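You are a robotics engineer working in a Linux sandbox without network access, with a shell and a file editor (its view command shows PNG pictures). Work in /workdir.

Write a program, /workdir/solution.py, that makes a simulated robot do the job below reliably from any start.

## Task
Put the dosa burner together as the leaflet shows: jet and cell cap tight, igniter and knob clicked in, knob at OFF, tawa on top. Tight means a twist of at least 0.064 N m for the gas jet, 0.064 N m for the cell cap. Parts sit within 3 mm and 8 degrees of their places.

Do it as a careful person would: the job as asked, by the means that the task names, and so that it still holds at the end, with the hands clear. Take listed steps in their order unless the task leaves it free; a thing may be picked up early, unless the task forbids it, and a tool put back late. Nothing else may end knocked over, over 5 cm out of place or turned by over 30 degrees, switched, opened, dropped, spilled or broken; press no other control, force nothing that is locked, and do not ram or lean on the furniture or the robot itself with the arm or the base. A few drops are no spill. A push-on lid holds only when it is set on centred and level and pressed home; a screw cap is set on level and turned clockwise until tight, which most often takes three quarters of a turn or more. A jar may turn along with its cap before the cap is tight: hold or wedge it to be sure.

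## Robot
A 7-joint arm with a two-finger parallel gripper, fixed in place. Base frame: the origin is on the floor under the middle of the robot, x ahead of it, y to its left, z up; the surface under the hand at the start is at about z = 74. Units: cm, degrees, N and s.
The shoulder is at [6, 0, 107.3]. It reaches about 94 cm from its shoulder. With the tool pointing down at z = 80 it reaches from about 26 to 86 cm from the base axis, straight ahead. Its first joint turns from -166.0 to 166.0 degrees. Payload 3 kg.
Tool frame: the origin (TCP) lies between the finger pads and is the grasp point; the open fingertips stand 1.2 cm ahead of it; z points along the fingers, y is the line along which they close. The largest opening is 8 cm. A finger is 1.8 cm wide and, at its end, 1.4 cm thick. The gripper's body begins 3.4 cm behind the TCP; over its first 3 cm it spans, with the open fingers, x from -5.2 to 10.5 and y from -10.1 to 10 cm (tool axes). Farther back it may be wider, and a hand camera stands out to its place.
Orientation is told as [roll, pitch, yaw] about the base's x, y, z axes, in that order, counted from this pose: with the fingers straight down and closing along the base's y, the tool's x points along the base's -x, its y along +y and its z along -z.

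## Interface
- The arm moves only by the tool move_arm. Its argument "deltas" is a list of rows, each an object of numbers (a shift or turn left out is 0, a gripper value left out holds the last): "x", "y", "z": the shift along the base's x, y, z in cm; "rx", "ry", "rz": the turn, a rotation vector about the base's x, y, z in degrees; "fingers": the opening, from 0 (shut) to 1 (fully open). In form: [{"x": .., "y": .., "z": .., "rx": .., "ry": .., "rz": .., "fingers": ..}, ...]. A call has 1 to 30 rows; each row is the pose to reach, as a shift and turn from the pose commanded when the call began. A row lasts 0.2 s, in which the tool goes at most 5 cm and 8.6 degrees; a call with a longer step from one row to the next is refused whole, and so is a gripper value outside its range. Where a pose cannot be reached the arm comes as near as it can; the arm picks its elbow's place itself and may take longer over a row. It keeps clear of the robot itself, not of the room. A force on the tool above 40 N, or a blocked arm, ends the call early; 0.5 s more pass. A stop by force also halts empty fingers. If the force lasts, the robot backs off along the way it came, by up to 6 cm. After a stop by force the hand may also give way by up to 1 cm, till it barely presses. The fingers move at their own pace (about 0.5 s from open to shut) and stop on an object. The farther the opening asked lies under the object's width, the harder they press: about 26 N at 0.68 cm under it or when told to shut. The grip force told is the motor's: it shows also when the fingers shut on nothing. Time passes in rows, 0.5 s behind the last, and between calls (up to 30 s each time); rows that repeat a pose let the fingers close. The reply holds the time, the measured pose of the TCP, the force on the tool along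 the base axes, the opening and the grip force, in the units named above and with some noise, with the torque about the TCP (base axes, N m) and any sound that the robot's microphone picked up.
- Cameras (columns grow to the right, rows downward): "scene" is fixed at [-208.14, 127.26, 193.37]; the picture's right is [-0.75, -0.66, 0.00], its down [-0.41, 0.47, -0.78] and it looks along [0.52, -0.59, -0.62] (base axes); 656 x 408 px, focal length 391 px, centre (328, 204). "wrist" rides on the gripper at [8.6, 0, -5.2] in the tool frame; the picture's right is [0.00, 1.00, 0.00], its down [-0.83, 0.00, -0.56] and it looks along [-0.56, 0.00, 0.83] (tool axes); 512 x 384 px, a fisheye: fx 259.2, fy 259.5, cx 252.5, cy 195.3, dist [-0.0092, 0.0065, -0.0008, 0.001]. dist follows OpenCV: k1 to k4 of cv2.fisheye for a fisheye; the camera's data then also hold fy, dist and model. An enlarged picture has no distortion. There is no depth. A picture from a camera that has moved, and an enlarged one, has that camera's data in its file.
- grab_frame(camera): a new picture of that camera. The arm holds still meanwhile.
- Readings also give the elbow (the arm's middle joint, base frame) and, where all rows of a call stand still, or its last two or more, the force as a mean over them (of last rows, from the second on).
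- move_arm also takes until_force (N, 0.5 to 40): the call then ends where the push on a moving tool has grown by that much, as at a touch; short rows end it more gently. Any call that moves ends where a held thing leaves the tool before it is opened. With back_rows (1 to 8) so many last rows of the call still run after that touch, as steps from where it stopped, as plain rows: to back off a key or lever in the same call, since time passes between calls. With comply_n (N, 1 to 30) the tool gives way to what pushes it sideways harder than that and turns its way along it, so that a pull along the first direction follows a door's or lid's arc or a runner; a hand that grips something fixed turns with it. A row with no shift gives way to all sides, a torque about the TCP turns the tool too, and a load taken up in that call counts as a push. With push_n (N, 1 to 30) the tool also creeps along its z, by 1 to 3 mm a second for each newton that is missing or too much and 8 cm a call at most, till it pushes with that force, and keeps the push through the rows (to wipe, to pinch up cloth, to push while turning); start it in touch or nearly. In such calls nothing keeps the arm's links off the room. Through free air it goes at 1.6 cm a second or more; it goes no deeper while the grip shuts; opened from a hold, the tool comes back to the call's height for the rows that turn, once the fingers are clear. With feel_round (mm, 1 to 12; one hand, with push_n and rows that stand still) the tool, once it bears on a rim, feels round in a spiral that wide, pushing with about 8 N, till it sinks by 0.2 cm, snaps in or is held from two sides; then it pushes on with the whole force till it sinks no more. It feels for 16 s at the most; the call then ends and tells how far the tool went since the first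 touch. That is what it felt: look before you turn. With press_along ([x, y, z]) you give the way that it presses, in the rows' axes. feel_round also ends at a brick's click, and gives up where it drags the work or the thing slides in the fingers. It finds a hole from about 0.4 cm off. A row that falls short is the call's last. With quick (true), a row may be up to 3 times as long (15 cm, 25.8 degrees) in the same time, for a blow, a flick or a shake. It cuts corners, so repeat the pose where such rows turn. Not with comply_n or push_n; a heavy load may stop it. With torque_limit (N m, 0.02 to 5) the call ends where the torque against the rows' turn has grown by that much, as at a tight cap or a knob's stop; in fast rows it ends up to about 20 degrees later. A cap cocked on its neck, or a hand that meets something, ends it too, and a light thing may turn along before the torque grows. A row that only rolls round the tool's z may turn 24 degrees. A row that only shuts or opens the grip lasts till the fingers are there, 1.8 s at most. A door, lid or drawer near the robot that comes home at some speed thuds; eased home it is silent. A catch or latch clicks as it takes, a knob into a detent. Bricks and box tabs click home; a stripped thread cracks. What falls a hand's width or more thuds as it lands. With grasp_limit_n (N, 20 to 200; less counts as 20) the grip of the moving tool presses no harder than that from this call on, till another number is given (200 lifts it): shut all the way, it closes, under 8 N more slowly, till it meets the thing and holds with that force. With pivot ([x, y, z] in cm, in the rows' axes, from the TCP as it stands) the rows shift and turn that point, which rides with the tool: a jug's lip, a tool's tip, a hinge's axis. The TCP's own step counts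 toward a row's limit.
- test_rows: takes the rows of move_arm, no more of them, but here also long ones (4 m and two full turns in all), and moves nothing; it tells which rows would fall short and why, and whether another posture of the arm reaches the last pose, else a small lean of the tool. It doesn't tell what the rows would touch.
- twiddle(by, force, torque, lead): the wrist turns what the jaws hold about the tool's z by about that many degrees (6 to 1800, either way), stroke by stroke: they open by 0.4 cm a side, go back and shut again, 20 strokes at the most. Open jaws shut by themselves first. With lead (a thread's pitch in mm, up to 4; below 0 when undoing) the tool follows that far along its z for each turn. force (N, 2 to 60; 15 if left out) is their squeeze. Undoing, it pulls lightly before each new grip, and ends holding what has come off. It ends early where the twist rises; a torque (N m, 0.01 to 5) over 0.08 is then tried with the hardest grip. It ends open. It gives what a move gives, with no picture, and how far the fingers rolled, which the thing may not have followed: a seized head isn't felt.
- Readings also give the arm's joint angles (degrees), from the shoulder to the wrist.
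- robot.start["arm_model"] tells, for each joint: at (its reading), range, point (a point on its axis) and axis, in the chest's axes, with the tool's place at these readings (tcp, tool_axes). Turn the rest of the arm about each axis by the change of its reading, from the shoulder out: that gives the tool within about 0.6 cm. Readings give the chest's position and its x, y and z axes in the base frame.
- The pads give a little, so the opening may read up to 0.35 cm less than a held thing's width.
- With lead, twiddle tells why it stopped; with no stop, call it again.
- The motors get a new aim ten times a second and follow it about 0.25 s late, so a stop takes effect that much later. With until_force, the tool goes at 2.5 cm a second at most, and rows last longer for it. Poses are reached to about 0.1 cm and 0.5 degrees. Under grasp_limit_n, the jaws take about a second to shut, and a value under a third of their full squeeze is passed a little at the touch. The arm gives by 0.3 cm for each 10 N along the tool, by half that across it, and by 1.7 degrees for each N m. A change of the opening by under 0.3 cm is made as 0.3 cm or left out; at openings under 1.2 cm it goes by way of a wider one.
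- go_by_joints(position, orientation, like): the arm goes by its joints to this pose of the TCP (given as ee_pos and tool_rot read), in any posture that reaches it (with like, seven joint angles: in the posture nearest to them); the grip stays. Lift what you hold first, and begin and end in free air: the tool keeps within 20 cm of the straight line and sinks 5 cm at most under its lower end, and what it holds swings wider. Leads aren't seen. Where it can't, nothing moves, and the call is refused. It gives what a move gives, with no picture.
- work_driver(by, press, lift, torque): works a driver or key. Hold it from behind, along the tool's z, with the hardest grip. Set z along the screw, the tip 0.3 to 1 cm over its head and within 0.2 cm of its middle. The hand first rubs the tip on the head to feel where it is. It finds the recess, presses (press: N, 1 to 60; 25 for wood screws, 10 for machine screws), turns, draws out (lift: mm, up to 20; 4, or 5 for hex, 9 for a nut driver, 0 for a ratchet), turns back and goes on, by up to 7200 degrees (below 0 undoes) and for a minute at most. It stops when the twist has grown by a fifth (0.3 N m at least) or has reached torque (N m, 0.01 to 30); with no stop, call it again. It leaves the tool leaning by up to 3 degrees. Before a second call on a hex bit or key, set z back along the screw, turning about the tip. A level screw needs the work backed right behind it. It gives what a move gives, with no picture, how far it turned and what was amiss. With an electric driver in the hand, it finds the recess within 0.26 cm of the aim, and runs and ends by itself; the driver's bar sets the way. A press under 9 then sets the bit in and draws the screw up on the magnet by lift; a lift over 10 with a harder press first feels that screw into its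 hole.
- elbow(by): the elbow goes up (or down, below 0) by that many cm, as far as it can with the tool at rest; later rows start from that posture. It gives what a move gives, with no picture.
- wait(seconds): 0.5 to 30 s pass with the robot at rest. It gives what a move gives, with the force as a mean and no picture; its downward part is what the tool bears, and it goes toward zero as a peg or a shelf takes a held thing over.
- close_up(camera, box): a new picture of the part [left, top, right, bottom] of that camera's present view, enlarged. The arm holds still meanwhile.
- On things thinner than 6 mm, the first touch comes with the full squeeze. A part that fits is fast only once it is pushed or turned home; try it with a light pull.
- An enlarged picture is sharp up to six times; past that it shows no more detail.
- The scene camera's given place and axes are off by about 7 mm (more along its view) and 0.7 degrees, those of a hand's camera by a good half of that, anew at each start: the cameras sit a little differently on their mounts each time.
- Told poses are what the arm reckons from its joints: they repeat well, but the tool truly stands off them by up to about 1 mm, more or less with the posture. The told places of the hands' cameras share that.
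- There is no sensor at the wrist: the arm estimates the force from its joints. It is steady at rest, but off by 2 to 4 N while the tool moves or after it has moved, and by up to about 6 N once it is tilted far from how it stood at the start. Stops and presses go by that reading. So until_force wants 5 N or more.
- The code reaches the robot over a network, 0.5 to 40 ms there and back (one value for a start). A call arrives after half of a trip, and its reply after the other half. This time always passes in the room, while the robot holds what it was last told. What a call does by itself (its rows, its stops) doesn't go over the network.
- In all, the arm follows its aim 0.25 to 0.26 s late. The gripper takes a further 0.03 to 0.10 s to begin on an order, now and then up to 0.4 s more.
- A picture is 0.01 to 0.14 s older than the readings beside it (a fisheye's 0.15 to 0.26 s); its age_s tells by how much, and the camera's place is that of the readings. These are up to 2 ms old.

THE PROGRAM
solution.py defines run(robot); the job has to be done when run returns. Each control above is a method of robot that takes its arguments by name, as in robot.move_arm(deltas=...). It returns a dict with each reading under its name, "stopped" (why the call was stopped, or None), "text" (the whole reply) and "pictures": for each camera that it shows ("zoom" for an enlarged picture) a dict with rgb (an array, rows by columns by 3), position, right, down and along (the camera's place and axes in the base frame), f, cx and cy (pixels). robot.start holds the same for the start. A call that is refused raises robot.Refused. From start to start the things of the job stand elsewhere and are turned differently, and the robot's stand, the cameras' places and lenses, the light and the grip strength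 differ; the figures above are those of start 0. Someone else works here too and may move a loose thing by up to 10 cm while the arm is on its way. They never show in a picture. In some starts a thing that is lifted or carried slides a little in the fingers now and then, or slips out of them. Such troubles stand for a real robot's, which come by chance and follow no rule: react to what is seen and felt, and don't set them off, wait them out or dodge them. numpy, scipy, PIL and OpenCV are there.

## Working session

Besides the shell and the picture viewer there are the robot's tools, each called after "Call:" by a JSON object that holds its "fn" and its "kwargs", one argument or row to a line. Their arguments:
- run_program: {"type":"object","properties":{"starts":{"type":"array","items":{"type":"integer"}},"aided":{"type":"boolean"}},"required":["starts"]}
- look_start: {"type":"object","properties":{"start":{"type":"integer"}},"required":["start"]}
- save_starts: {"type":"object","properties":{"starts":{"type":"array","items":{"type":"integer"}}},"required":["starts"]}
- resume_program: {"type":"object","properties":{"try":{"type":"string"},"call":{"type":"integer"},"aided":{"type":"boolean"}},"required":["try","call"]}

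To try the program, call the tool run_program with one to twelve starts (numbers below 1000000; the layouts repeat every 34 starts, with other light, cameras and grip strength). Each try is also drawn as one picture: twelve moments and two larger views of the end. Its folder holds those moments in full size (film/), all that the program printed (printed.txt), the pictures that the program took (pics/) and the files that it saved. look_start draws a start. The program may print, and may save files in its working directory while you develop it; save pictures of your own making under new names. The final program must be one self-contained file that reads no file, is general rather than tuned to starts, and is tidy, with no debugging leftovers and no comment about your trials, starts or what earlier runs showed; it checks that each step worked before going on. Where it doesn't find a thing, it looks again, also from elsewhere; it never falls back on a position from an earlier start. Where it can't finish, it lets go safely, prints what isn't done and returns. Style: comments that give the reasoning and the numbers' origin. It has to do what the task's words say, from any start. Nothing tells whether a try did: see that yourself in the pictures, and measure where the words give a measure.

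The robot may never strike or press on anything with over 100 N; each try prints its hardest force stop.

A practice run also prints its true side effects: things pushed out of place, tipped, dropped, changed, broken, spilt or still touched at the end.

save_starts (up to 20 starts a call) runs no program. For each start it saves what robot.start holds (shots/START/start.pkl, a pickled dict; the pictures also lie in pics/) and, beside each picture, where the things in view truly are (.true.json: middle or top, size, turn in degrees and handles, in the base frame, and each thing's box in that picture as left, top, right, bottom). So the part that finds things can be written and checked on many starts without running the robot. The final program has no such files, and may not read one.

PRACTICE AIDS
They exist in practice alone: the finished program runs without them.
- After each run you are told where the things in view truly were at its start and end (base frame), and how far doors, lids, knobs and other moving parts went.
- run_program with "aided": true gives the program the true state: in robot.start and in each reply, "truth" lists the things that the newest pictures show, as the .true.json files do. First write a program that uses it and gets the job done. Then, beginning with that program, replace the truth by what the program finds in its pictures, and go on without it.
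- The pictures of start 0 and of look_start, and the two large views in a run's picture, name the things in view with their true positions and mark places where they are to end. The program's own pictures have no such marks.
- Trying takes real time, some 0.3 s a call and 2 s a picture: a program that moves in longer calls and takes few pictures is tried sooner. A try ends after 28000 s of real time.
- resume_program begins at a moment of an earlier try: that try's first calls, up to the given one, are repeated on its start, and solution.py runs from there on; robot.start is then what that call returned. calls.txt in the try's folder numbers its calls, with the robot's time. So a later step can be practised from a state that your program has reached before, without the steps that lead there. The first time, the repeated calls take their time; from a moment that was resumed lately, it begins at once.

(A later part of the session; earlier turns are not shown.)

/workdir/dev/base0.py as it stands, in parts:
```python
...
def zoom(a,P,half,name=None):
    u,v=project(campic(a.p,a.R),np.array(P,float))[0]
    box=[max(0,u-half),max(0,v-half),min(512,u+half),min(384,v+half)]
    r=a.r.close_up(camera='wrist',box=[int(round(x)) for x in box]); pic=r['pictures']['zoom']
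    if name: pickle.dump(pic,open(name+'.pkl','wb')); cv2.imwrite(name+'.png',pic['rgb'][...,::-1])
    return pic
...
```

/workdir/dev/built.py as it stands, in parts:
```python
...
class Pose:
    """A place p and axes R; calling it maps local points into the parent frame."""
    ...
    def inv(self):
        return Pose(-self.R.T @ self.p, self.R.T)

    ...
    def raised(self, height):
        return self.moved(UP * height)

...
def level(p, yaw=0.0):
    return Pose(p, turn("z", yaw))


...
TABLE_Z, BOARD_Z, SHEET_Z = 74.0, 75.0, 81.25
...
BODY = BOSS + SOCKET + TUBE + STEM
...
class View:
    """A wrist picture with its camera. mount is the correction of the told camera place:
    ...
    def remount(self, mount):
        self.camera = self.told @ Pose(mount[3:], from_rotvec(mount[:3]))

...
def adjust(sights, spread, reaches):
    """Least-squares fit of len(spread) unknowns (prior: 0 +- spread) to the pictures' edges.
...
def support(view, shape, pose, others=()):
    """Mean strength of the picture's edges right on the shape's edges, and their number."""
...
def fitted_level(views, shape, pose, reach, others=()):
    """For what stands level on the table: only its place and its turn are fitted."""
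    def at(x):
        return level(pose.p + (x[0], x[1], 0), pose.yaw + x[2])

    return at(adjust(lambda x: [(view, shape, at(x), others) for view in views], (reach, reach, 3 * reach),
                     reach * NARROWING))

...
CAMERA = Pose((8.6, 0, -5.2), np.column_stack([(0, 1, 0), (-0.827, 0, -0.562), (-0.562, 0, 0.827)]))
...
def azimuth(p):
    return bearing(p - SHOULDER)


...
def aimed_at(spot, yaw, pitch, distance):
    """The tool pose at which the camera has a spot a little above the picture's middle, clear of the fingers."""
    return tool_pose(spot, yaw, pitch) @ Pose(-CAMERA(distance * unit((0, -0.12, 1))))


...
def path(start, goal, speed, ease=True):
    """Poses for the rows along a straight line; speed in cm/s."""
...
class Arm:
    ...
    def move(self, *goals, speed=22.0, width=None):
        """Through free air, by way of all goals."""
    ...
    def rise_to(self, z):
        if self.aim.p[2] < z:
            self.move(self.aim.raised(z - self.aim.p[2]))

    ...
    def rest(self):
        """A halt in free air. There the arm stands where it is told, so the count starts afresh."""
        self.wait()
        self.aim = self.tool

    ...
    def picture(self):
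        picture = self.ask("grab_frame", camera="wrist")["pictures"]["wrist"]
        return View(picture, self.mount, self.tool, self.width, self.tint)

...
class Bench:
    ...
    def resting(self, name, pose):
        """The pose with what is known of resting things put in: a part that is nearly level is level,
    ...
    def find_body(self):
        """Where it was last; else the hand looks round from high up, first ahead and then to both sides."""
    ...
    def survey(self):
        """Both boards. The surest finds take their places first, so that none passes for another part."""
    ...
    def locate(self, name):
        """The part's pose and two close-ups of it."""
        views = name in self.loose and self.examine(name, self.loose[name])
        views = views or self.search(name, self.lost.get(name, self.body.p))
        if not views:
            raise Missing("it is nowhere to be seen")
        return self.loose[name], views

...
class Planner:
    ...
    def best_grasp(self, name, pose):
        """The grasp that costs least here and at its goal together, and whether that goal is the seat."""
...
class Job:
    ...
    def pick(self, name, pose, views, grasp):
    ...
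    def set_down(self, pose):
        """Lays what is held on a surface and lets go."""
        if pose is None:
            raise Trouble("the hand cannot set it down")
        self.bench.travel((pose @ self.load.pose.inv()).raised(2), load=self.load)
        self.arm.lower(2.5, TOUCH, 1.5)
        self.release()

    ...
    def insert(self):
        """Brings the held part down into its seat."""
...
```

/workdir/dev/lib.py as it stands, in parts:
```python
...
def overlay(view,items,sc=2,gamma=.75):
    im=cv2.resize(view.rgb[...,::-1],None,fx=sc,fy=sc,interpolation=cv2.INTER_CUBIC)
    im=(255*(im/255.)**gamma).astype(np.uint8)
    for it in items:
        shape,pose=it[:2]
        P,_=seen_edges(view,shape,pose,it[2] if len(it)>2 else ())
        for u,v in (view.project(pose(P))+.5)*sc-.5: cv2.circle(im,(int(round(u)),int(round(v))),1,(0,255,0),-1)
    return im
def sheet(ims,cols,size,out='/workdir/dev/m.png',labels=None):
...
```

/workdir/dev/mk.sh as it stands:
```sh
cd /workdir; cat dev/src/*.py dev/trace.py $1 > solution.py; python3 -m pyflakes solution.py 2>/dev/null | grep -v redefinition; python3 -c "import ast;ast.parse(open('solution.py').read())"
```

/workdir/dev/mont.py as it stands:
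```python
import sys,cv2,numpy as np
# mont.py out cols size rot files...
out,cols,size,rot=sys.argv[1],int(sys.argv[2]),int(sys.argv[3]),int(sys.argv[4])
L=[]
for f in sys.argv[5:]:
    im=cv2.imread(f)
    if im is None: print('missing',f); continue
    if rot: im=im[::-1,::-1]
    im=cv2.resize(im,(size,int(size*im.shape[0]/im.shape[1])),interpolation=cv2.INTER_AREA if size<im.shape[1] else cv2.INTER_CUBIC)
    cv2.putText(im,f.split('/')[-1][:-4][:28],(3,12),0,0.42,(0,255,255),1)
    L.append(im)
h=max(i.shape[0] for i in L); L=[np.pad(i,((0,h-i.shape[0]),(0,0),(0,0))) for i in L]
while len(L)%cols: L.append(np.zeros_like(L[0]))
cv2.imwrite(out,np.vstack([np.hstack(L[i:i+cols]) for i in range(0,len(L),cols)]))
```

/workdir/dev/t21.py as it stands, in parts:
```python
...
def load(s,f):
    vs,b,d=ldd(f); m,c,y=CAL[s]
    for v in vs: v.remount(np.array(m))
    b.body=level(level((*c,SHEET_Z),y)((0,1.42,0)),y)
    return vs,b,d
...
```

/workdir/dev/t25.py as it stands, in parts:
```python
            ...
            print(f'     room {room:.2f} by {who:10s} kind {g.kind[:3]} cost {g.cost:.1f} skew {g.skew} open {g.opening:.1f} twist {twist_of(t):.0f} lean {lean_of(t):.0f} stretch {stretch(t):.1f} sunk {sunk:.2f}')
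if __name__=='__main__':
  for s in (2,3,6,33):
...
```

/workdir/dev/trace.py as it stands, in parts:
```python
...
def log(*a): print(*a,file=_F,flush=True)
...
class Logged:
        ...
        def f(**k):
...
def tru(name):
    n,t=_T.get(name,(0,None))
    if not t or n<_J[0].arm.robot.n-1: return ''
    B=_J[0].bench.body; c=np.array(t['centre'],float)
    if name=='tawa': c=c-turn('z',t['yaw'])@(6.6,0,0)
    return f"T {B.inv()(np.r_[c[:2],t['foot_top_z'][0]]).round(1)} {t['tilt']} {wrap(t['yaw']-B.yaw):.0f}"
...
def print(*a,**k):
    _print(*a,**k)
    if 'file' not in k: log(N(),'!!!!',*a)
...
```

Call:
{"fn": "run_program", "kwargs": {
  "starts": [9,43,16,23,26,31,27,29],
  "aided": true
}}

```text
start 9: the program ran to its end; ended at 291 s after 26 calls; force stops 0; side effects: none; picture: runs/031_start9/film.png
truly, at the start (base frame, cm): steel burner body middle [50.0, 47.3, 78.7], turned -46.0 degrees; drip pan middle [18.5, 65.6, 75.7], turned -45.0 degrees; burner cup middle [39.5, 63.6, 76.3], turned -174.0 degrees; flame ring middle [32.1, 56.6, 75.8], turned -45.0 degrees; burner top middle [27.9, 48.4, 75.7], turned 120.0 degrees; round pan stand middle [32.7, 78.6, 78.0], turned -45.0 degrees; igniter cell middle [72.8, 17.5, 77.5], turned -47.0 degrees; black iron tawa middle [71.4, 29.2, 77.4], turned -137.0 degrees; gas knob middle [66.8, 12.8, 76.2], turned -47.0 degrees; cell cap middle [56.1, 25.8, 75.9], turned -47.0 degrees
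truly, at the end (base frame, cm): steel burner body middle [50.0, 47.3, 78.7], turned -46.0 degrees; drip pan middle [18.5, 65.6, 75.7], turned -45.0 degrees; burner cup middle [39.5, 63.6, 76.3], turned -174.0 degrees; flame ring middle [32.1, 56.6, 75.8], turned -45.0 degrees; round pan stand middle [32.7, 78.6, 78.0], turned -45.0 degrees; black iron tawa middle [71.4, 29.2, 77.4], turned -137.0 degrees; gas jet middle [29.2, 61.4, 75.7], turned 125.0 degrees; spark igniter middle [49.3, 67.8, 75.6], turned -136.0 degrees; parts board middle [29.7, 68.6, 75.1], turned -45.0 degrees

start 43: the program ran to its end; ended at 290 s after 26 calls; force stops 0; side effects: none; picture: runs/031_start43/film.png
truly, at the start (base frame, cm): steel burner body middle [50.0, 47.3, 78.7], turned -46.0 degrees; drip pan middle [18.5, 65.6, 75.7], turned -45.0 degrees; burner cup middle [39.5, 63.6, 76.3], turned -174.0 degrees; flame ring middle [32.1, 56.6, 75.8], turned -45.0 degrees; burner top middle [27.9, 48.4, 75.7], turned 120.0 degrees; round pan stand middle [32.7, 78.6, 78.0], turned -45.0 degrees; igniter cell middle [72.8, 17.5, 77.5], turned -47.0 degrees; black iron tawa middle [71.4, 29.2, 77.4], turned -137.0 degrees; gas jet middle [29.2, 61.4, 75.7], turned 125.0 degrees; spark igniter middle [49.3, 67.8, 75.6], turned -136.0 degrees; gas knob middle [66.8, 12.8, 76.2], turned -47.0 degrees; cell cap middle [56.1, 25.8, 75.9], turned -47.0 degrees; parts board middle [29.7, 68.6, 75.1], turned -45.0 degrees
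truly, at the end (base frame, cm): steel burner body middle [50.0, 47.3, 78.7], turned -46.0 degrees; drip pan middle [18.5, 65.6, 75.7], turned -45.0 degrees; burner cup middle [39.5, 63.6, 76.3], turned -174.0 degrees; flame ring middle [32.1, 56.6, 75.8], turned -45.0 degrees; round pan stand middle [32.7, 78.6, 78.0], turned -45.0 degrees; igniter cell middle [72.8, 17.5, 77.5], turned -47.0 degrees; black iron tawa middle [71.4, 29.2, 77.4], turned -137.0 degrees; gas jet middle [29.2, 61.4, 75.7], turned 125.0 degrees; spark igniter middle [49.3, 67.8, 75.6], turned -136.0 degrees; gas knob middle [66.8, 12.8, 76.2], turned -47.0 degrees; cell cap middle [56.1, 25.8, 75.9], turned -47.0 degrees; parts board middle [29.7, 68.6, 75.1], turned -45.0 degrees

start 16: the program ran to its end; ended at 289 s after 26 calls; force stops 0; side effects: none; picture: runs/031_start16/film.png
truly, at the start (base frame, cm): steel burner body middle [60.4, 44.5, 78.7], turned -44.0 degrees; drip pan middle [23.2, 62.6, 75.7], turned 25.0 degrees; burner cup middle [48.8, 59.1, 76.3], turned -45.0 degrees; flame ring middle [42.7, 53.0, 75.8], turned -45.0 degrees; burner top middle [34.6, 48.3, 75.7], turned 117.0 degrees; round pan stand middle [43.3, 75.1, 78.0], turned -45.0 degrees; black iron tawa middle [82.3, 23.2, 77.4], turned -134.0 degrees; gas jet middle [43.6, 61.0, 75.7], turned -45.0 degrees; spark igniter middle [56.3, 62.4, 75.6], turned -62.0 degrees; cell cap middle [67.1, 19.1, 75.9], turned -44.0 degrees; parts board middle [40.3, 65.1, 75.1], turned -45.0 degrees
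truly, at the end (base frame, cm): steel burner body middle [60.4, 44.5, 78.7], turned -44.0 degrees; drip pan middle [23.2, 62.6, 75.7], turned 25.0 degrees; burner cup middle [48.8, 59.1, 76.3], turned -45.0 degrees; flame ring middle [42.7, 53.0, 75.8], turned -45.0 degrees; round pan stand middle [43.3, 75.1, 78.0], turned -45.0 degrees; black iron tawa middle [82.3, 23.2, 77.4], turned -134.0 degrees; gas jet middle [43.6, 61.0, 75.7], turned -45.0 degrees; spark igniter middle [56.3, 62.4, 75.6], turned -62.0 degrees; parts board middle [40.3, 65.1, 75.1], turned -45.0 degrees

start 23: the program ran to its end; ended at 289 s after 26 calls; force stops 0; side effects: none; picture: runs/031_start23/film.png
truly, at the start (base frame, cm): steel burner body middle [57.6, 34.4, 78.7], turned -45.0 degrees; drip pan middle [23.0, 53.4, 75.7], turned -122.0 degrees; burner cup middle [44.5, 48.6, 76.3], turned -50.0 degrees; flame ring middle [37.9, 43.0, 75.8], turned -50.0 degrees; burner top middle [27.6, 38.1, 75.7], turned -50.0 degrees; round pan stand middle [40.3, 65.0, 78.0], turned -50.0 degrees; black iron tawa middle [77.0, 16.1, 77.4], turned -135.0 degrees; gas jet middle [39.5, 50.9, 75.7], turned -50.0 degrees; spark igniter middle [54.8, 53.6, 75.6], turned 26.0 degrees; gas knob middle [72.9, -0.4, 76.2], turned -45.0 degrees; cell cap middle [61.7, 12.1, 75.9], turned -45.0 degrees; parts board middle [36.5, 55.2, 75.1], turned -50.0 degrees; parts board middle [76.5, 15.7, 75.1], turned -45.0 degrees
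truly, at the end (base frame, cm): steel burner body middle [57.6, 34.4, 78.7], turned -45.0 degrees; drip pan middle [23.0, 53.4, 75.7], turned -122.0 degrees; burner cup middle [44.5, 48.6, 76.3], turned -50.0 degrees; flame ring middle [37.9, 43.0, 75.8], turned -50.0 degrees; round pan stand middle [40.3, 65.0, 78.0], turned -50.0 degrees; black iron tawa middle [77.0, 16.1, 77.4], turned -135.0 degrees; gas jet middle [39.5, 50.9, 75.7], turned -50.0 degrees; spark igniter middle [54.8, 53.6, 75.6], turned 26.0 degrees; parts board middle [36.5, 55.2, 75.1], turned -50.0 degrees

start 26: the program ran to its end; ended at 290 s after 26 calls; force stops 0; side effects: none; picture: runs/031_start26/film.png
truly, at the start (base frame, cm): steel burner body middle [43.6, 42.3, 78.7], turned -45.0 degrees; drip pan middle [15.3, 64.5, 75.7], turned -48.0 degrees; burner cup middle [34.7, 60.6, 76.3], turned -48.0 degrees; flame ring middle [26.0, 56.1, 75.8], turned 2.0 degrees; burner top middle [21.1, 48.3, 75.7], turned 56.0 degrees; round pan stand middle [30.0, 76.8, 78.0], turned -48.0 degrees; igniter cell middle [70.8, 12.5, 77.5], turned -40.0 degrees; black iron tawa middle [68.1, 24.1, 77.4], turned -130.0 degrees; gas jet middle [29.7, 62.8, 75.7], turned -48.0 degrees; spark igniter middle [45.3, 66.4, 75.6], turned 58.0 degrees; cell cap middle [53.3, 18.8, 75.9], turned -40.0 degrees; parts board middle [26.6, 66.9, 75.1], turned -48.0 degrees
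truly, at the end (base frame, cm): steel burner body middle [43.6, 42.3, 78.7], turned -45.0 degrees; drip pan middle [15.3, 64.5, 75.7], turned -48.0 degrees; burner cup middle [34.7, 60.6, 76.3], turned -48.0 degrees; flame ring middle [26.0, 56.1, 75.8], turned 2.0 degrees; burner top middle [21.1, 48.3, 75.7], turned 56.0 degrees; round pan stand middle [30.0, 76.8, 78.0], turned -48.0 degrees; black iron tawa middle [68.1, 24.1, 77.4], turned -130.0 degrees; gas jet middle [29.7, 62.8, 75.7], turned -48.0 degrees; spark igniter middle [45.3, 66.4, 75.6], turned 58.0 degrees; parts board middle [26.6, 66.9, 75.1], turned -48.0 degrees

start 31: the program ran to its end; ended at 290 s after 26 calls; force stops 0; side effects: none; picture: runs/031_start31/film.png
truly, at the start (base frame, cm): steel burner body middle [46.0, 50.3, 78.7], turned -45.0 degrees; drip pan middle [7.9, 68.8, 75.7], turned 149.0 degrees; burner cup middle [33.9, 65.2, 76.3], turned -45.0 degrees; flame ring middle [27.8, 59.1, 75.8], turned -45.0 degrees; burner top middle [19.0, 54.9, 75.7], turned 0.0 degrees; round pan stand middle [28.3, 81.1, 78.0], turned -45.0 degrees; igniter cell middle [67.1, 20.9, 77.5], turned -45.0 degrees; black iron tawa middle [65.4, 32.7, 77.4], turned -135.0 degrees; gas jet middle [19.3, 63.0, 75.7], turned -69.0 degrees; spark igniter middle [42.1, 68.4, 75.6], turned -141.0 degrees; gas knob middle [61.3, 16.1, 76.2], turned -45.0 degrees; cell cap middle [50.1, 28.6, 75.9], turned -45.0 degrees; parts board middle [25.4, 71.1, 75.1], turned -45.0 degrees
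truly, at the end (base frame, cm): steel burner body middle [46.0, 50.3, 78.7], turned -45.0 degrees; drip pan middle [7.9, 68.8, 75.7], turned 149.0 degrees; burner cup middle [33.9, 65.2, 76.3], turned -45.0 degrees; flame ring middle [27.8, 59.1, 75.8], turned -45.0 degrees; burner top middle [19.0, 54.9, 75.7], turned 0.0 degrees; round pan stand middle [28.3, 81.1, 78.0], turned -45.0 degrees; black iron tawa middle [65.4, 32.7, 77.4], turned -135.0 degrees; gas jet middle [19.3, 63.0, 75.7], turned -69.0 degrees; spark igniter middle [42.1, 68.4, 75.6], turned -141.0 degrees; gas knob middle [61.3, 16.1, 76.2], turned -45.0 degrees; cell cap middle [50.1, 28.6, 75.9], turned -45.0 degrees; parts board middle [25.4, 71.1, 75.1], turned -45.0 degrees

start 27: the program ran to its end; ended at 290 s after 26 calls; force stops 0; side effects: none; picture: runs/031_start27/film.png
truly, at the start (base frame, cm): steel burner body middle [55.4, 30.4, 78.7], turned -44.0 degrees; drip pan middle [18.0, 46.1, 75.7], turned 21.0 degrees; burner cup middle [40.0, 44.2, 76.3], turned -48.0 degrees; flame ring middle [33.7, 38.5, 75.8], turned -48.0 degrees; round pan stand middle [34.7, 63.1, 78.0], turned -61.0 degrees; igniter cell middle [76.8, -3.1, 77.5], turned -53.0 degrees; black iron tawa middle [76.7, 8.7, 77.4], turned -143.0 degrees; gas knob middle [70.3, -7.1, 76.2], turned -53.0 degrees; cell cap middle [61.1, 7.0, 75.9], turned -53.0 degrees; parts board middle [76.3, 8.4, 75.1], turned -53.0 degrees
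truly, at the end (base frame, cm): steel burner body middle [55.4, 30.4, 78.7], turned -44.0 degrees; drip pan middle [18.0, 46.1, 75.7], turned 21.0 degrees; burner cup middle [40.0, 44.2, 76.3], turned -48.0 degrees; flame ring middle [33.7, 38.5, 75.8], turned -48.0 degrees; round pan stand middle [34.7, 63.1, 78.0], turned -61.0 degrees; black iron tawa middle [76.7, 8.7, 77.4], turned -143.0 degrees; gas jet middle [35.0, 46.4, 75.7], turned -48.0 degrees; spark igniter middle [44.0, 50.9, 75.6], turned -175.0 degrees; parts board middle [31.9, 50.6, 75.1], turned -48.0 degrees

start 29: the program ran to its end; ended at 290 s after 26 calls; force stops 0; side effects: none; picture: runs/031_start29/film.png
truly, at the start (base frame, cm): steel burner body middle [48.9, 46.1, 78.7], turned -49.0 degrees; drip pan middle [12.8, 60.6, 75.7], turned 34.0 degrees; burner cup middle [34.9, 62.0, 76.3], turned -41.0 degrees; flame ring middle [29.3, 55.5, 75.8], turned -41.0 degrees; burner top middle [24.0, 45.8, 75.7], turned -48.0 degrees; round pan stand middle [28.2, 77.5, 78.0], turned -41.0 degrees; igniter cell middle [70.7, 13.7, 77.5], turned -42.0 degrees; black iron tawa middle [68.4, 25.4, 77.4], turned -132.0 degrees; gas knob middle [65.2, 8.6, 76.2], turned -42.0 degrees; cell cap middle [53.3, 20.6, 75.9], turned -42.0 degrees; parts board middle [68.0, 24.9, 75.1], turned -42.0 degrees
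truly, at the end (base frame, cm): steel burner body middle [48.9, 46.1, 78.7], turned -49.0 degrees; drip pan middle [12.8, 60.6, 75.7], turned 34.0 degrees; burner cup middle [34.9, 62.0, 76.3], turned -41.0 degrees; flame ring middle [29.3, 55.5, 75.8], turned -41.0 degrees; round pan stand middle [28.2, 77.5, 78.0], turned -41.0 degrees; black iron tawa middle [68.4, 25.4, 77.4], turned -132.0 degrees; gas jet middle [29.6, 63.5, 75.7], turned -41.0 degrees; spark igniter middle [40.6, 71.8, 75.6], turned -161.0 degrees; parts board middle [26.0, 67.3, 75.1], turned -41.0 degrees
```

```bash
cd /workdir && awk '$1>=44 && $1<=64' runs/030_start9/log.txt | cut -c1-260; cat > dev/exp15.py <<'EOF'

def _run(robot):
    job=Job(robot); arm=job.arm; b=job.bench
    b.find_body(); b.survey()
    def peek(tag):
        back=arm.aim; spot=b.body((-15,12,-6)); arm.rise_to(95); arm.move(aimed_at(spot,azimuth(spot)+50,0,27)); arm.picture()
        log(robot.n,tag,tru('igniter')); arm.move(back.raised(max(0,95-back.p[2]))); arm.rest()
    peek('surveyed')
    for name in ('jet','pan'):
        pose,views=b.locate(name); peek('examined '+name)
        pose=b.resting(name,pose); g,seat=job.planner.best_grasp(name,pose); job.pick(name,pose,views,g); peek('picked '+name)
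        job.set_down(pose); peek('put back '+name)
EOF
bash dev/mk.sh dev/exp15.py
```

```text
44 grab_frame   {'camera': 'wrist'} =>  
45 move_arm 6 {'x': 7.54, 'y': 1.71, 'z': -16.51, 'rx': 0.25, 'ry': -0.19, 'rz': -2.7, 'fingers': 1.0}  => time: 68.3 | ee_pos: [32.31, 61.01, 85.75] | tool_rot: [-0.4, -0.3, 69.7] | contact_force: [-0.2, 1.2, 0.7] | width: 7.99 [36.3, 41.6, 34.7, 99.5, -30.8,
46 wait   {'seconds': 0.5} => time: 69.3 | ee_pos: [32.31, 60.98, 85.78] | tool_rot: [-0.4, -0.4, 69.6] | contact_force: [-0.1, 1.2, 0.7] | mean force: [-0.11, 1.14, 0.65] | width: 7.99 [36.3, 41.5, 34.7, 99.6, -30.8, 48.4, 15.5]
47 close_up   {'camera': 'wrist', 'box': [260, 120, 345, 205]} =>  
48 move_arm 2 {'x': -5.56, 'y': 2.09, 'z': -0.11, 'rx': -0.23, 'ry': 0.52, 'rz': -0.4, 'fingers': 1.0}  => time: 70.3 | ee_pos: [26.8, 63.09, 85.65] | tool_rot: [0.0, 0.1, 69.1] | contact_force: [0.2, 0.6, -0.5] | width: 7.99 [41.2, 41.9, 35.0, 99.1, -30.5, 49
49 wait   {'seconds': 0.5} => time: 71.3 | ee_pos: [26.8, 63.09, 85.65] | tool_rot: [0.1, 0.1, 69.1] | contact_force: [0.4, 0.4, -0.5] | mean force: [0.44, 0.39, -0.49] | width: 7.99 [41.1, 41.9, 35.1, 99.2, -30.5, 48.9, 20.7]
50 close_up   {'camera': 'wrist', 'box': [164, 121, 250, 207]} =>  
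51 grab_frame   {'camera': 'wrist'} =>  
52 move_arm 11 {'x': 2.45, 'y': -1.79, 'z': -5.88, 'rx': 0.11, 'ry': -0.09, 'rz': 51.7, 'fingers': 0.36}  => time: 79.5 | ee_pos: [29.24, 61.36, 79.77] | tool_rot: [0.1, 0.1, 120.7] | contact_force: [-0.9, 1.0, 0.0] | width: 2.93 [34.0, 50.6, 39.7, 99.1, -42.8
53 wait   {'seconds': 0.5} => time: 80.5 | ee_pos: [29.26, 61.31, 79.72] | tool_rot: [0.1, 0.2, 120.7] | contact_force: [-0.6, 0.8, 0.3] | mean force: [-0.58, 0.83, 0.29] | width: 2.93 [33.9, 50.6, 39.7, 99.2, -42.8, 46.7, -26.5]
54 close_up   {'camera': 'wrist', 'box': [210, 192, 303, 285]} =>  
55 move_arm 2 {'y': 0.03, 'z': -0.95, 'rx': 0.22, 'ry': 0.02, 'rz': 0.1}  => time: 81.7 | ee_pos: [29.24, 61.32, 78.77] | tool_rot: [0.1, 0.2, 120.7] | contact_force: [-1.0, 1.2, 1.7] | width: 2.93 [34.5, 51.5, 39.0, 98.8, -43.3, 46.1, -26.2]
56 move_arm 5 {'z': -2.32} {'until_force': 6.0} => time: 83.2 | ee_pos: [29.19, 61.37, 76.46] | tool_rot: [0.1, 0.2, 120.7] | contact_force: [-0.7, 0.9, 1.7] | width: 2.93 [35.8, 54.0, 37.3, 97.6, -44.6, 44.5, -25.6]
57 wait   {'seconds': 0.5} => time: 84.2 | ee_pos: [29.27, 61.33, 76.48] | tool_rot: [0.1, 0.2, 120.7] | contact_force: [-0.3, 1.1, 1.8] | mean force: [-0.26, 1.1, 1.83] | width: 2.93 [35.7, 53.9, 37.3, 97.7, -44.5, 44.5, -25.7]
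58 move_arm 3 {'x': -0.01, 'y': 0.01, 'z': -0.03, 'rx': 0.22, 'ry': 0.02, 'rz': 0.1}  => time: 85.3 | ee_pos: [29.22, 61.32, 76.46] | tool_rot: [0.0, -0.5, 120.7] | contact_force: [-0.7, 1.5, 1.6] | mean force: [-0.7, 1.54, 1.69] | width: 2.93 [35.3, 53.9, 37.
59 move_arm 3 {'fingers': 0.0}  => time: 86.7 | ee_pos: [29.22, 61.32, 76.46] | tool_rot: [0.0, -0.5, 120.7] | contact_force: [-0.7, 1.5, 1.6] | mean force: [-0.64, 1.51, 1.57] | width: 1.46 [35.3, 53.9, 37.4, 98.2, -44.6, 43.5, -25.7]
60 wait   {'seconds': 0.5} => time: 87.7 | ee_pos: [29.22, 61.32, 76.46] | tool_rot: [0.0, -0.5, 120.7] | contact_force: [-0.7, 1.5, 1.6] | mean force: [-0.65, 1.53, 1.59] | width: 1.46 [35.3, 53.9, 37.4, 98.2, -44.6, 43.5, -25.7]
61 move_arm 3 {'z': 2.0}  => time: 88.8 | ee_pos: [29.28, 61.28, 78.49] | tool_rot: [0.0, -0.5, 120.7] | contact_force: [-1.4, 2.0, -2.0] | width: 1.46 [33.6, 52.2, 39.6, 99.0, -44.4, 45.3, -25.8]
62 move_arm 19 {'x': 21.77, 'y': -13.13, 'z': 7.7, 'rz': -75.7}  => time: 93.3 | ee_pos: [51.06, 48.21, 86.11] | tool_rot: [0.1, -0.5, 45.1] | contact_force: [-1.1, 1.0, 1.0] | width: 1.46 [20.0, 38.7, 30.2, 101.3, -25.5, 46.5, 17.3]
63 wait   {'seconds': 0.5} => time: 94.3 | ee_pos: [51.05, 48.21, 86.11] | tool_rot: [0.2, -0.4, 45.1] | contact_force: [-1.4, 0.9, 1.4] | mean force: [-1.38, 0.91, 1.4] | width: 1.46 [19.9, 38.7, 30.2, 101.3, -25.4, 46.5, 17.3]
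64 close_up   {'camera': 'wrist', 'box': [192, 223, 322, 352]} =>  
```

Call:
{"fn": "run_program", "kwargs": {
  "starts": [9,43,16,31],
  "aided": true
}}

```text
start 9: the program ran to its end; ended at 179 s after 124 calls; force stops 0; side effects: none; picture: runs/032_start9/film.png
truly, at the start (base frame, cm): steel burner body middle [50.0, 47.3, 78.7], turned -46.0 degrees; drip pan middle [18.5, 65.6, 75.7], turned -45.0 degrees; burner cup middle [39.5, 63.6, 76.3], turned -174.0 degrees; flame ring middle [32.1, 56.6, 75.8], turned -45.0 degrees; burner top middle [27.9, 48.4, 75.7], turned 120.0 degrees; round pan stand middle [32.7, 78.6, 78.0], turned -45.0 degrees; igniter cell middle [72.8, 17.5, 77.5], turned -47.0 degrees; black iron tawa middle [71.4, 29.2, 77.4], turned -137.0 degrees; gas knob middle [66.8, 12.8, 76.2], turned -47.0 degrees; cell cap middle [56.1, 25.8, 75.9], turned -47.0 degrees
truly, at the end (base frame, cm): steel burner body middle [50.0, 47.3, 78.7], turned -46.0 degrees; drip pan middle [18.5, 65.6, 75.7], turned -45.0 degrees; burner cup middle [39.5, 63.6, 76.3], turned -174.0 degrees; flame ring middle [32.1, 56.6, 75.8], turned -45.0 degrees; burner top middle [27.9, 48.4, 75.7], turned 120.0 degrees; round pan stand middle [32.7, 78.6, 78.0], turned -45.0 degrees; black iron tawa middle [71.4, 29.2, 77.4], turned -137.0 degrees; gas jet middle [29.2, 61.4, 75.7], turned 125.0 degrees; spark igniter middle [52.1, 63.5, 74.6], turned -70.0 degrees; parts board middle [29.7, 68.6, 75.1], turned -45.0 degrees

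start 43: the program ran to its end; ended at 187 s after 124 calls; force stops 0; side effects: none; picture: runs/032_start43/film.png
truly, at the start (base frame, cm): steel burner body middle [50.0, 47.3, 78.7], turned -46.0 degrees; drip pan middle [18.5, 65.6, 75.7], turned -45.0 degrees; burner cup middle [39.5, 63.6, 76.3], turned -174.0 degrees; flame ring middle [32.1, 56.6, 75.8], turned -45.0 degrees; burner top middle [27.9, 48.4, 75.7], turned 120.0 degrees; round pan stand middle [32.7, 78.6, 78.0], turned -45.0 degrees; igniter cell middle [72.8, 17.5, 77.5], turned -47.0 degrees; black iron tawa middle [71.4, 29.2, 77.4], turned -137.0 degrees; gas jet middle [29.2, 61.4, 75.7], turned 125.0 degrees; spark igniter middle [49.3, 67.8, 75.6], turned -136.0 degrees; gas knob middle [66.8, 12.8, 76.2], turned -47.0 degrees; cell cap middle [56.1, 25.8, 75.9], turned -47.0 degrees; parts board middle [29.7, 68.6, 75.1], turned -45.0 degrees
truly, at the end (base frame, cm): steel burner body middle [50.0, 47.3, 78.7], turned -46.0 degrees; drip pan middle [18.5, 65.7, 75.7], turned -45.0 degrees; burner cup middle [39.5, 63.6, 76.3], turned -174.0 degrees; flame ring middle [32.1, 56.6, 75.8], turned -45.0 degrees; burner top middle [27.9, 48.4, 75.7], turned 120.0 degrees; round pan stand middle [32.7, 78.6, 78.0], turned -45.0 degrees; igniter cell middle [72.8, 17.5, 77.5], turned -47.0 degrees; black iron tawa middle [71.4, 29.2, 77.4], turned -137.0 degrees; gas jet middle [29.2, 61.4, 75.7], turned 125.0 degrees; gas knob middle [66.8, 12.8, 76.2], turned -47.0 degrees; cell cap middle [56.1, 25.8, 75.9], turned -47.0 degrees; parts board middle [29.7, 68.6, 75.1], turned -45.0 degrees

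start 16: the program crashed; ended at 328 s after 260 calls; force stops 0; side effects: none; picture: runs/032_start16/film.png
truly, at the start (base frame, cm): steel burner body middle [60.4, 44.5, 78.7], turned -44.0 degrees; drip pan middle [23.2, 62.6, 75.7], turned 25.0 degrees; burner cup middle [48.8, 59.1, 76.3], turned -45.0 degrees; flame ring middle [42.7, 53.0, 75.8], turned -45.0 degrees; burner top middle [34.6, 48.3, 75.7], turned 117.0 degrees; round pan stand middle [43.3, 75.1, 78.0], turned -45.0 degrees; black iron tawa middle [82.3, 23.2, 77.4], turned -134.0 degrees; gas jet middle [43.6, 61.0, 75.7], turned -45.0 degrees; spark igniter middle [56.3, 62.4, 75.6], turned -62.0 degrees; cell cap middle [67.1, 19.1, 75.9], turned -44.0 degrees; parts board middle [40.3, 65.1, 75.1], turned -45.0 degrees
truly, at the end (base frame, cm): steel burner body middle [60.4, 44.5, 78.7], turned -44.0 degrees; drip pan middle [23.2, 62.6, 75.7], turned 25.0 degrees; burner cup middle [48.8, 59.1, 76.3], turned -45.0 degrees; flame ring middle [42.7, 53.0, 75.8], turned -45.0 degrees; burner top middle [34.6, 48.3, 75.7], turned 117.0 degrees; round pan stand middle [43.3, 75.1, 78.0], turned -45.0 degrees; igniter cell middle [84.1, 11.4, 77.5], turned -44.0 degrees; black iron tawa middle [82.3, 23.2, 77.4], turned -134.0 degrees; gas jet middle [43.6, 61.0, 75.7], turned -45.0 degrees; gas knob middle [78.4, 6.6, 76.2], turned -44.0 degrees; cell cap middle [67.1, 19.1, 75.9], turned -44.0 degrees
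Traceback (most recent call last):
  File "solution.py", line 2001, in run
    try: _run(Logged(robot))
         ~~~~^^^^^^^^^^^^^^^
  File "solution.py", line 2007, in _run
    b.find_body(); b.survey()
    ~~~~~~~~~~~^^
  File "solution.py", line 1266, in find_body
    raise Trouble("the burner's body is not to be seen")
<run_path>.Trouble: the burner's body is not to be seen

start 31: the program ran to its end; ended at 186 s after 124 calls; force stops 0; side effects: none; picture: runs/032_start31/film.png
truly, at the start (base frame, cm): steel burner body middle [46.0, 50.3, 78.7], turned -45.0 degrees; drip pan middle [7.9, 68.8, 75.7], turned 149.0 degrees; burner cup middle [33.9, 65.2, 76.3], turned -45.0 degrees; flame ring middle [27.8, 59.1, 75.8], turned -45.0 degrees; burner top middle [19.0, 54.9, 75.7], turned 0.0 degrees; round pan stand middle [28.3, 81.1, 78.0], turned -45.0 degrees; igniter cell middle [67.1, 20.9, 77.5], turned -45.0 degrees; black iron tawa middle [65.4, 32.7, 77.4], turned -135.0 degrees; gas jet middle [19.3, 63.0, 75.7], turned -69.0 degrees; spark igniter middle [42.1, 68.4, 75.6], turned -141.0 degrees; gas knob middle [61.3, 16.1, 76.2], turned -45.0 degrees; cell cap middle [50.1, 28.6, 75.9], turned -45.0 degrees; parts board middle [25.4, 71.1, 75.1], turned -45.0 degrees
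truly, at the end (base frame, cm): steel burner body middle [46.0, 50.3, 78.7], turned -45.0 degrees; drip pan middle [7.9, 68.7, 75.7], turned 150.0 degrees; burner cup middle [33.9, 65.2, 76.3], turned -45.0 degrees; flame ring middle [27.8, 59.1, 75.8], turned -45.0 degrees; burner top middle [19.0, 54.9, 75.7], turned 0.0 degrees; round pan stand middle [28.3, 81.1, 78.0], turned -45.0 degrees; black iron tawa middle [65.4, 32.7, 77.4], turned -135.0 degrees; gas jet middle [19.2, 63.0, 75.7], turned -69.0 degrees; gas knob middle [61.3, 16.1, 76.2], turned -45.0 degrees; cell cap middle [50.1, 28.6, 75.9], turned -45.0 degrees; parts board middle [25.4, 71.1, 75.1], turned -45.0 degrees
```

```bash
cd /workdir && for s in 9 43 31; do echo == $s; grep "surveyed\|examined\|picked\|put back\|survey " runs/032_start$s/trace.txt | cut -c1-200; done; echo == 16; cat runs/032_start16/trace.txt | cut -c1-150 | head -20; grep -n "out of reach\|refus" runs/032_start16/log.txt | cut -c1-200 | head; ls runs/032_start16/pics | wc -l; python3 dev/mont.py dev/m.png 5 280 0 $(ls runs/032_start16/pics/*png | sed -n 3,17p)
```

```text
== 9
44 survey cap[ 20. -12.] ring[-19.  -8.] top[-16. -17.] jet[-25.  -6.] knob[ 36. -14.] cup[-19.   2.] cell[37. -6.] pan[-35. -11.] tawa[28.  8.] stand[-34.   8.] igniter[-15.  12.] MISSING set() board
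46 surveyed T [-15.2  12.4  -6.2] 90 -90
58 examined jet T [-15.2  12.4  -6.2] 90 -90
73 picked jet 
84 put back jet 
96 examined pan 
111 picked pan 
122 put back pan 
== 43
44 survey ring[-19.  -8.] top[-16. -17.] cup[-19.   2.] jet[-25.  -6.] pan[-35. -11.] cap[ 20. -12.] knob[ 36. -14.] igniter[-15.  12.] tawa[28.  8.] cell[37. -6.] stand[-34.   8.] MISSING set() board
46 surveyed T [-15.2  12.4  -6.2] 90 -90
58 examined jet T [-15.2  12.4  -6.2] 90 -90
73 picked jet T [-4.1 11.  -7.5] 90 171
84 put back jet T [-4.1 11.  -7.5] 90 171
96 examined pan T [-4.1 11.  -7.5] 90 171
111 picked pan T [-4.1 11.  -7.5] 90 171
122 put back pan T [-4.1 11.  -7.5] 90 171
== 31
44 survey cap[ 18. -14.] ring[-19.  -8.] cell[36. -7.] cup[-19.   0.] knob[ 35. -15.] top[-22. -17.] tawa[26.  6.] stand[-34.   8.] igniter[-17.   9.] pan[-40. -15.] jet[-28. -11.] MISSING set() board
46 surveyed T [-15.7   8.6  -6.2] 90 -96
58 examined jet T [-15.7   8.6  -6.2] 90 -96
73 picked jet T [-15.7   8.6  -6.2] 90 -178
84 put back jet T [-15.7   8.4  -6.3] 91 -104
96 examined pan T [-15.7   8.4  -6.3] 91 -104
111 picked pan 
122 put back pan T [-15.7   8.4  -6.3] 91 -104
== 16
34 body False None [0. 0. 0. 0. 0. 0.] [0. 0.]
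65 body False None [0. 0. 0. 0. 0. 0.] [0. 0.]
71 body False None [0. 0. 0. 0. 0. 0.] [0. 0.]
74 body False None [0. 0. 0. 0. 0. 0.] [0. 0.]
107 body False None [0. 0. 0. 0. 0. 0.] [0. 0.]
118 body False None [0. 0. 0. 0. 0. 0.] [0. 0.]
121 body False None [0. 0. 0. 0. 0. 0.] [0. 0.]
154 body False None [0. 0. 0. 0. 0. 0.] [0. 0.]
185 body False None [0. 0. 0. 0. 0. 0.] [0. 0.]
221 body False None [0. 0. 0. 0. 0. 0.] [0. 0.]
252 body False None [0. 0. 0. 0. 0. 0.] [0. 0.]
Traceback (most recent call last):
  File "solution.py", line 2001, in run
    try: _run(Logged(robot))
         ~~~~^^^^^^^^^^^^^^^
  File "solution.py", line 2007, in _run
    b.find_body(); b.survey()
    ~~~~~~~~~~~^^
  File "solution.py", line 1266, in find_body
    raise Trouble("the burner's body is not to be seen")
174
```

View /workdir/dev/m.png

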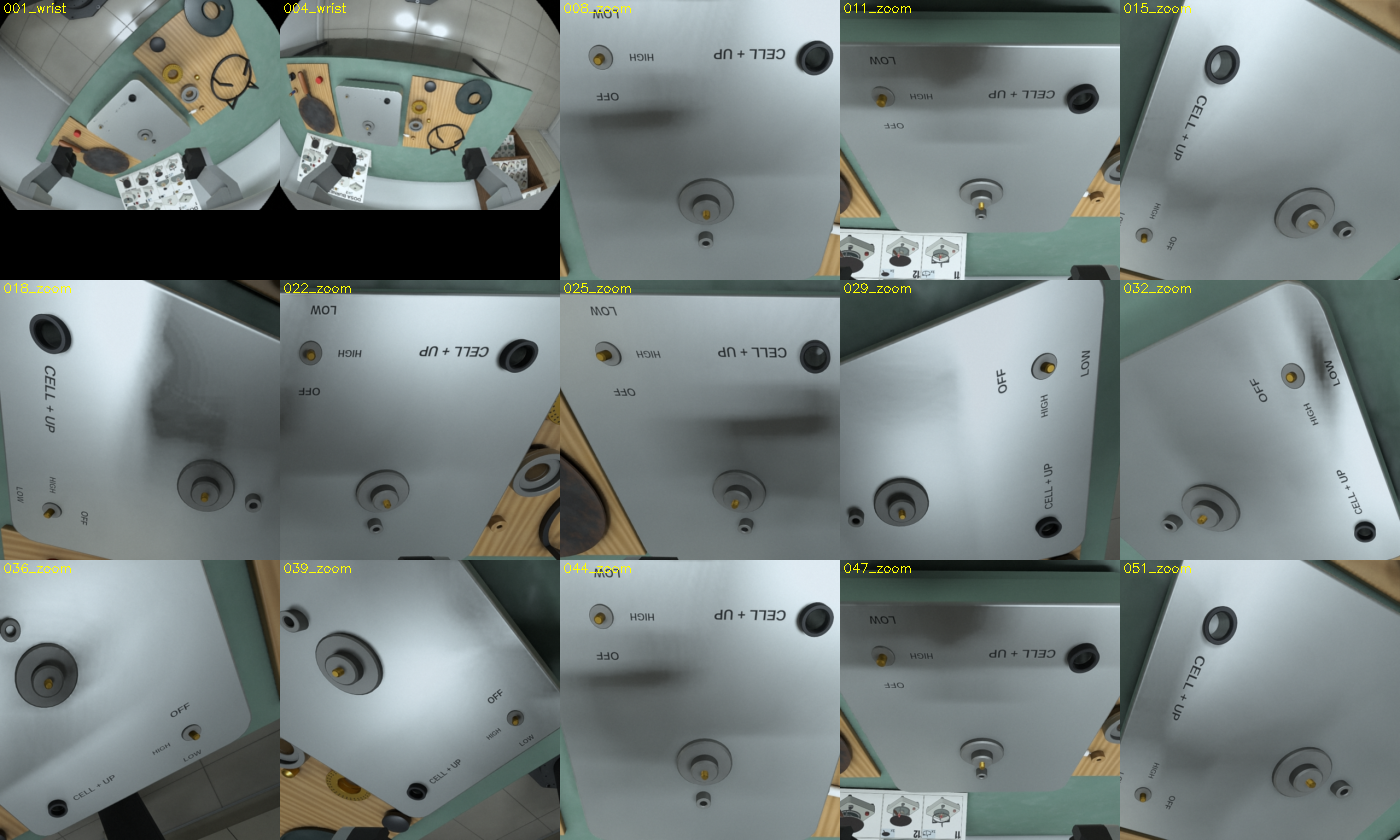

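```bash
cd /workdir && cat runs/032_start16/pics/008_zoom.json; echo; cat > dev/t27.py <<'EOF'
import sys,glob,json; sys.path.insert(0,'dev'); from lib import *
def pview(f,mount=np.zeros(6)):
    j=json.load(open(f[:-3]+'json')); j['rgb']=cv2.imread(f)[...,::-1].copy()
    v=View(j,mount,Pose(),8.0); v.tool=v.told@CAMERA.inv(); return v
if __name__=='__main__':
    fs=sorted(glob.glob('runs/032_start16/pics/*zoom.png'))[:10]; V=[pview(f) for f in fs]
    B=level(level((60.4,44.5,SHEET_Z),-44)((0,1.42,0)),-44)
    b0=fitted_level(V[:1],BODY,B,1.0); print(B.inv()(b0.p),b0.yaw,support(V[0],BODY,b0))
    def cal(body,reaches):
        def sights(x):
            for v in V: v.remount(x[3:])
            return [(v,BODY,level(body.p+(x[0],x[1],0),body.yaw+x[2]),()) for v in V]
        x=adjust(sights,(1,1,2,.5,.5,.5,.5,.5,.9),reaches); S=sights(x)
        print(x.round(2),B.inv()(S[0][2].p).round(2),round(S[0][2].yaw,2),np.array([support(*s)[0] for s in S]).round(2)); return S
    R=(1,.8,.6,.4,.3,.2,.15,.1,.07,.05)
    S=cal(b0,R); sheet([overlay(s[0],[s[1:3]],1) for s in S[:8]],4,350)
    cal(B,R); cal(b0,(1.5,1.5,1.2,1.2,1,1)+R); cal(b0,np.repeat(R,3))
EOF
python3 dev/t27.py
```

```text
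{"position": [49.18, 31.29, 105.26], "right": [-0.7137, 0.7005, -0.0009], "down": [0.5783, 0.5899, 0.5635], "along": [0.3952, 0.4017, -0.8261], "f": 612.2, "cx": 257.2, "cy": 331.9, "age_s": 0.208}
[ 0.616 -0.43   0.   ] -44.329637008383465 (0.287234976404431, 325)
[-0.03  0.02 -0.06 -0.24  0.34  0.15  0.06 -0.3   0.54] [ 0.58 -0.44  0.  ] -44.39 [0.58 0.38 0.09 0.14 0.61 0.57 0.16 0.16 0.13 0.12]
[ 0.02  0.04 -0.75  0.36 -1.03  0.03  1.06  0.38  0.04] [-0.01  0.04  0.  ] -44.75 [0.21 0.26 0.4  0.21 0.4  0.19 0.37 0.2  0.4  0.18]
[-0.16  0.77 -0.05 -0.24  0.41  0.16  0.65  0.07  0.79] [-0.04  0.01  0.  ] -44.38 [0.59 0.61 0.6  0.64 0.6  0.58 0.69 0.63 0.65 0.67]
[-0.16  0.77 -0.05 -0.24  0.41  0.16  0.65  0.07  0.79] [-0.04  0.01  0.  ] -44.38 [0.59 0.61 0.6  0.64 0.6  0.58 0.69 0.63 0.65 0.67]
```

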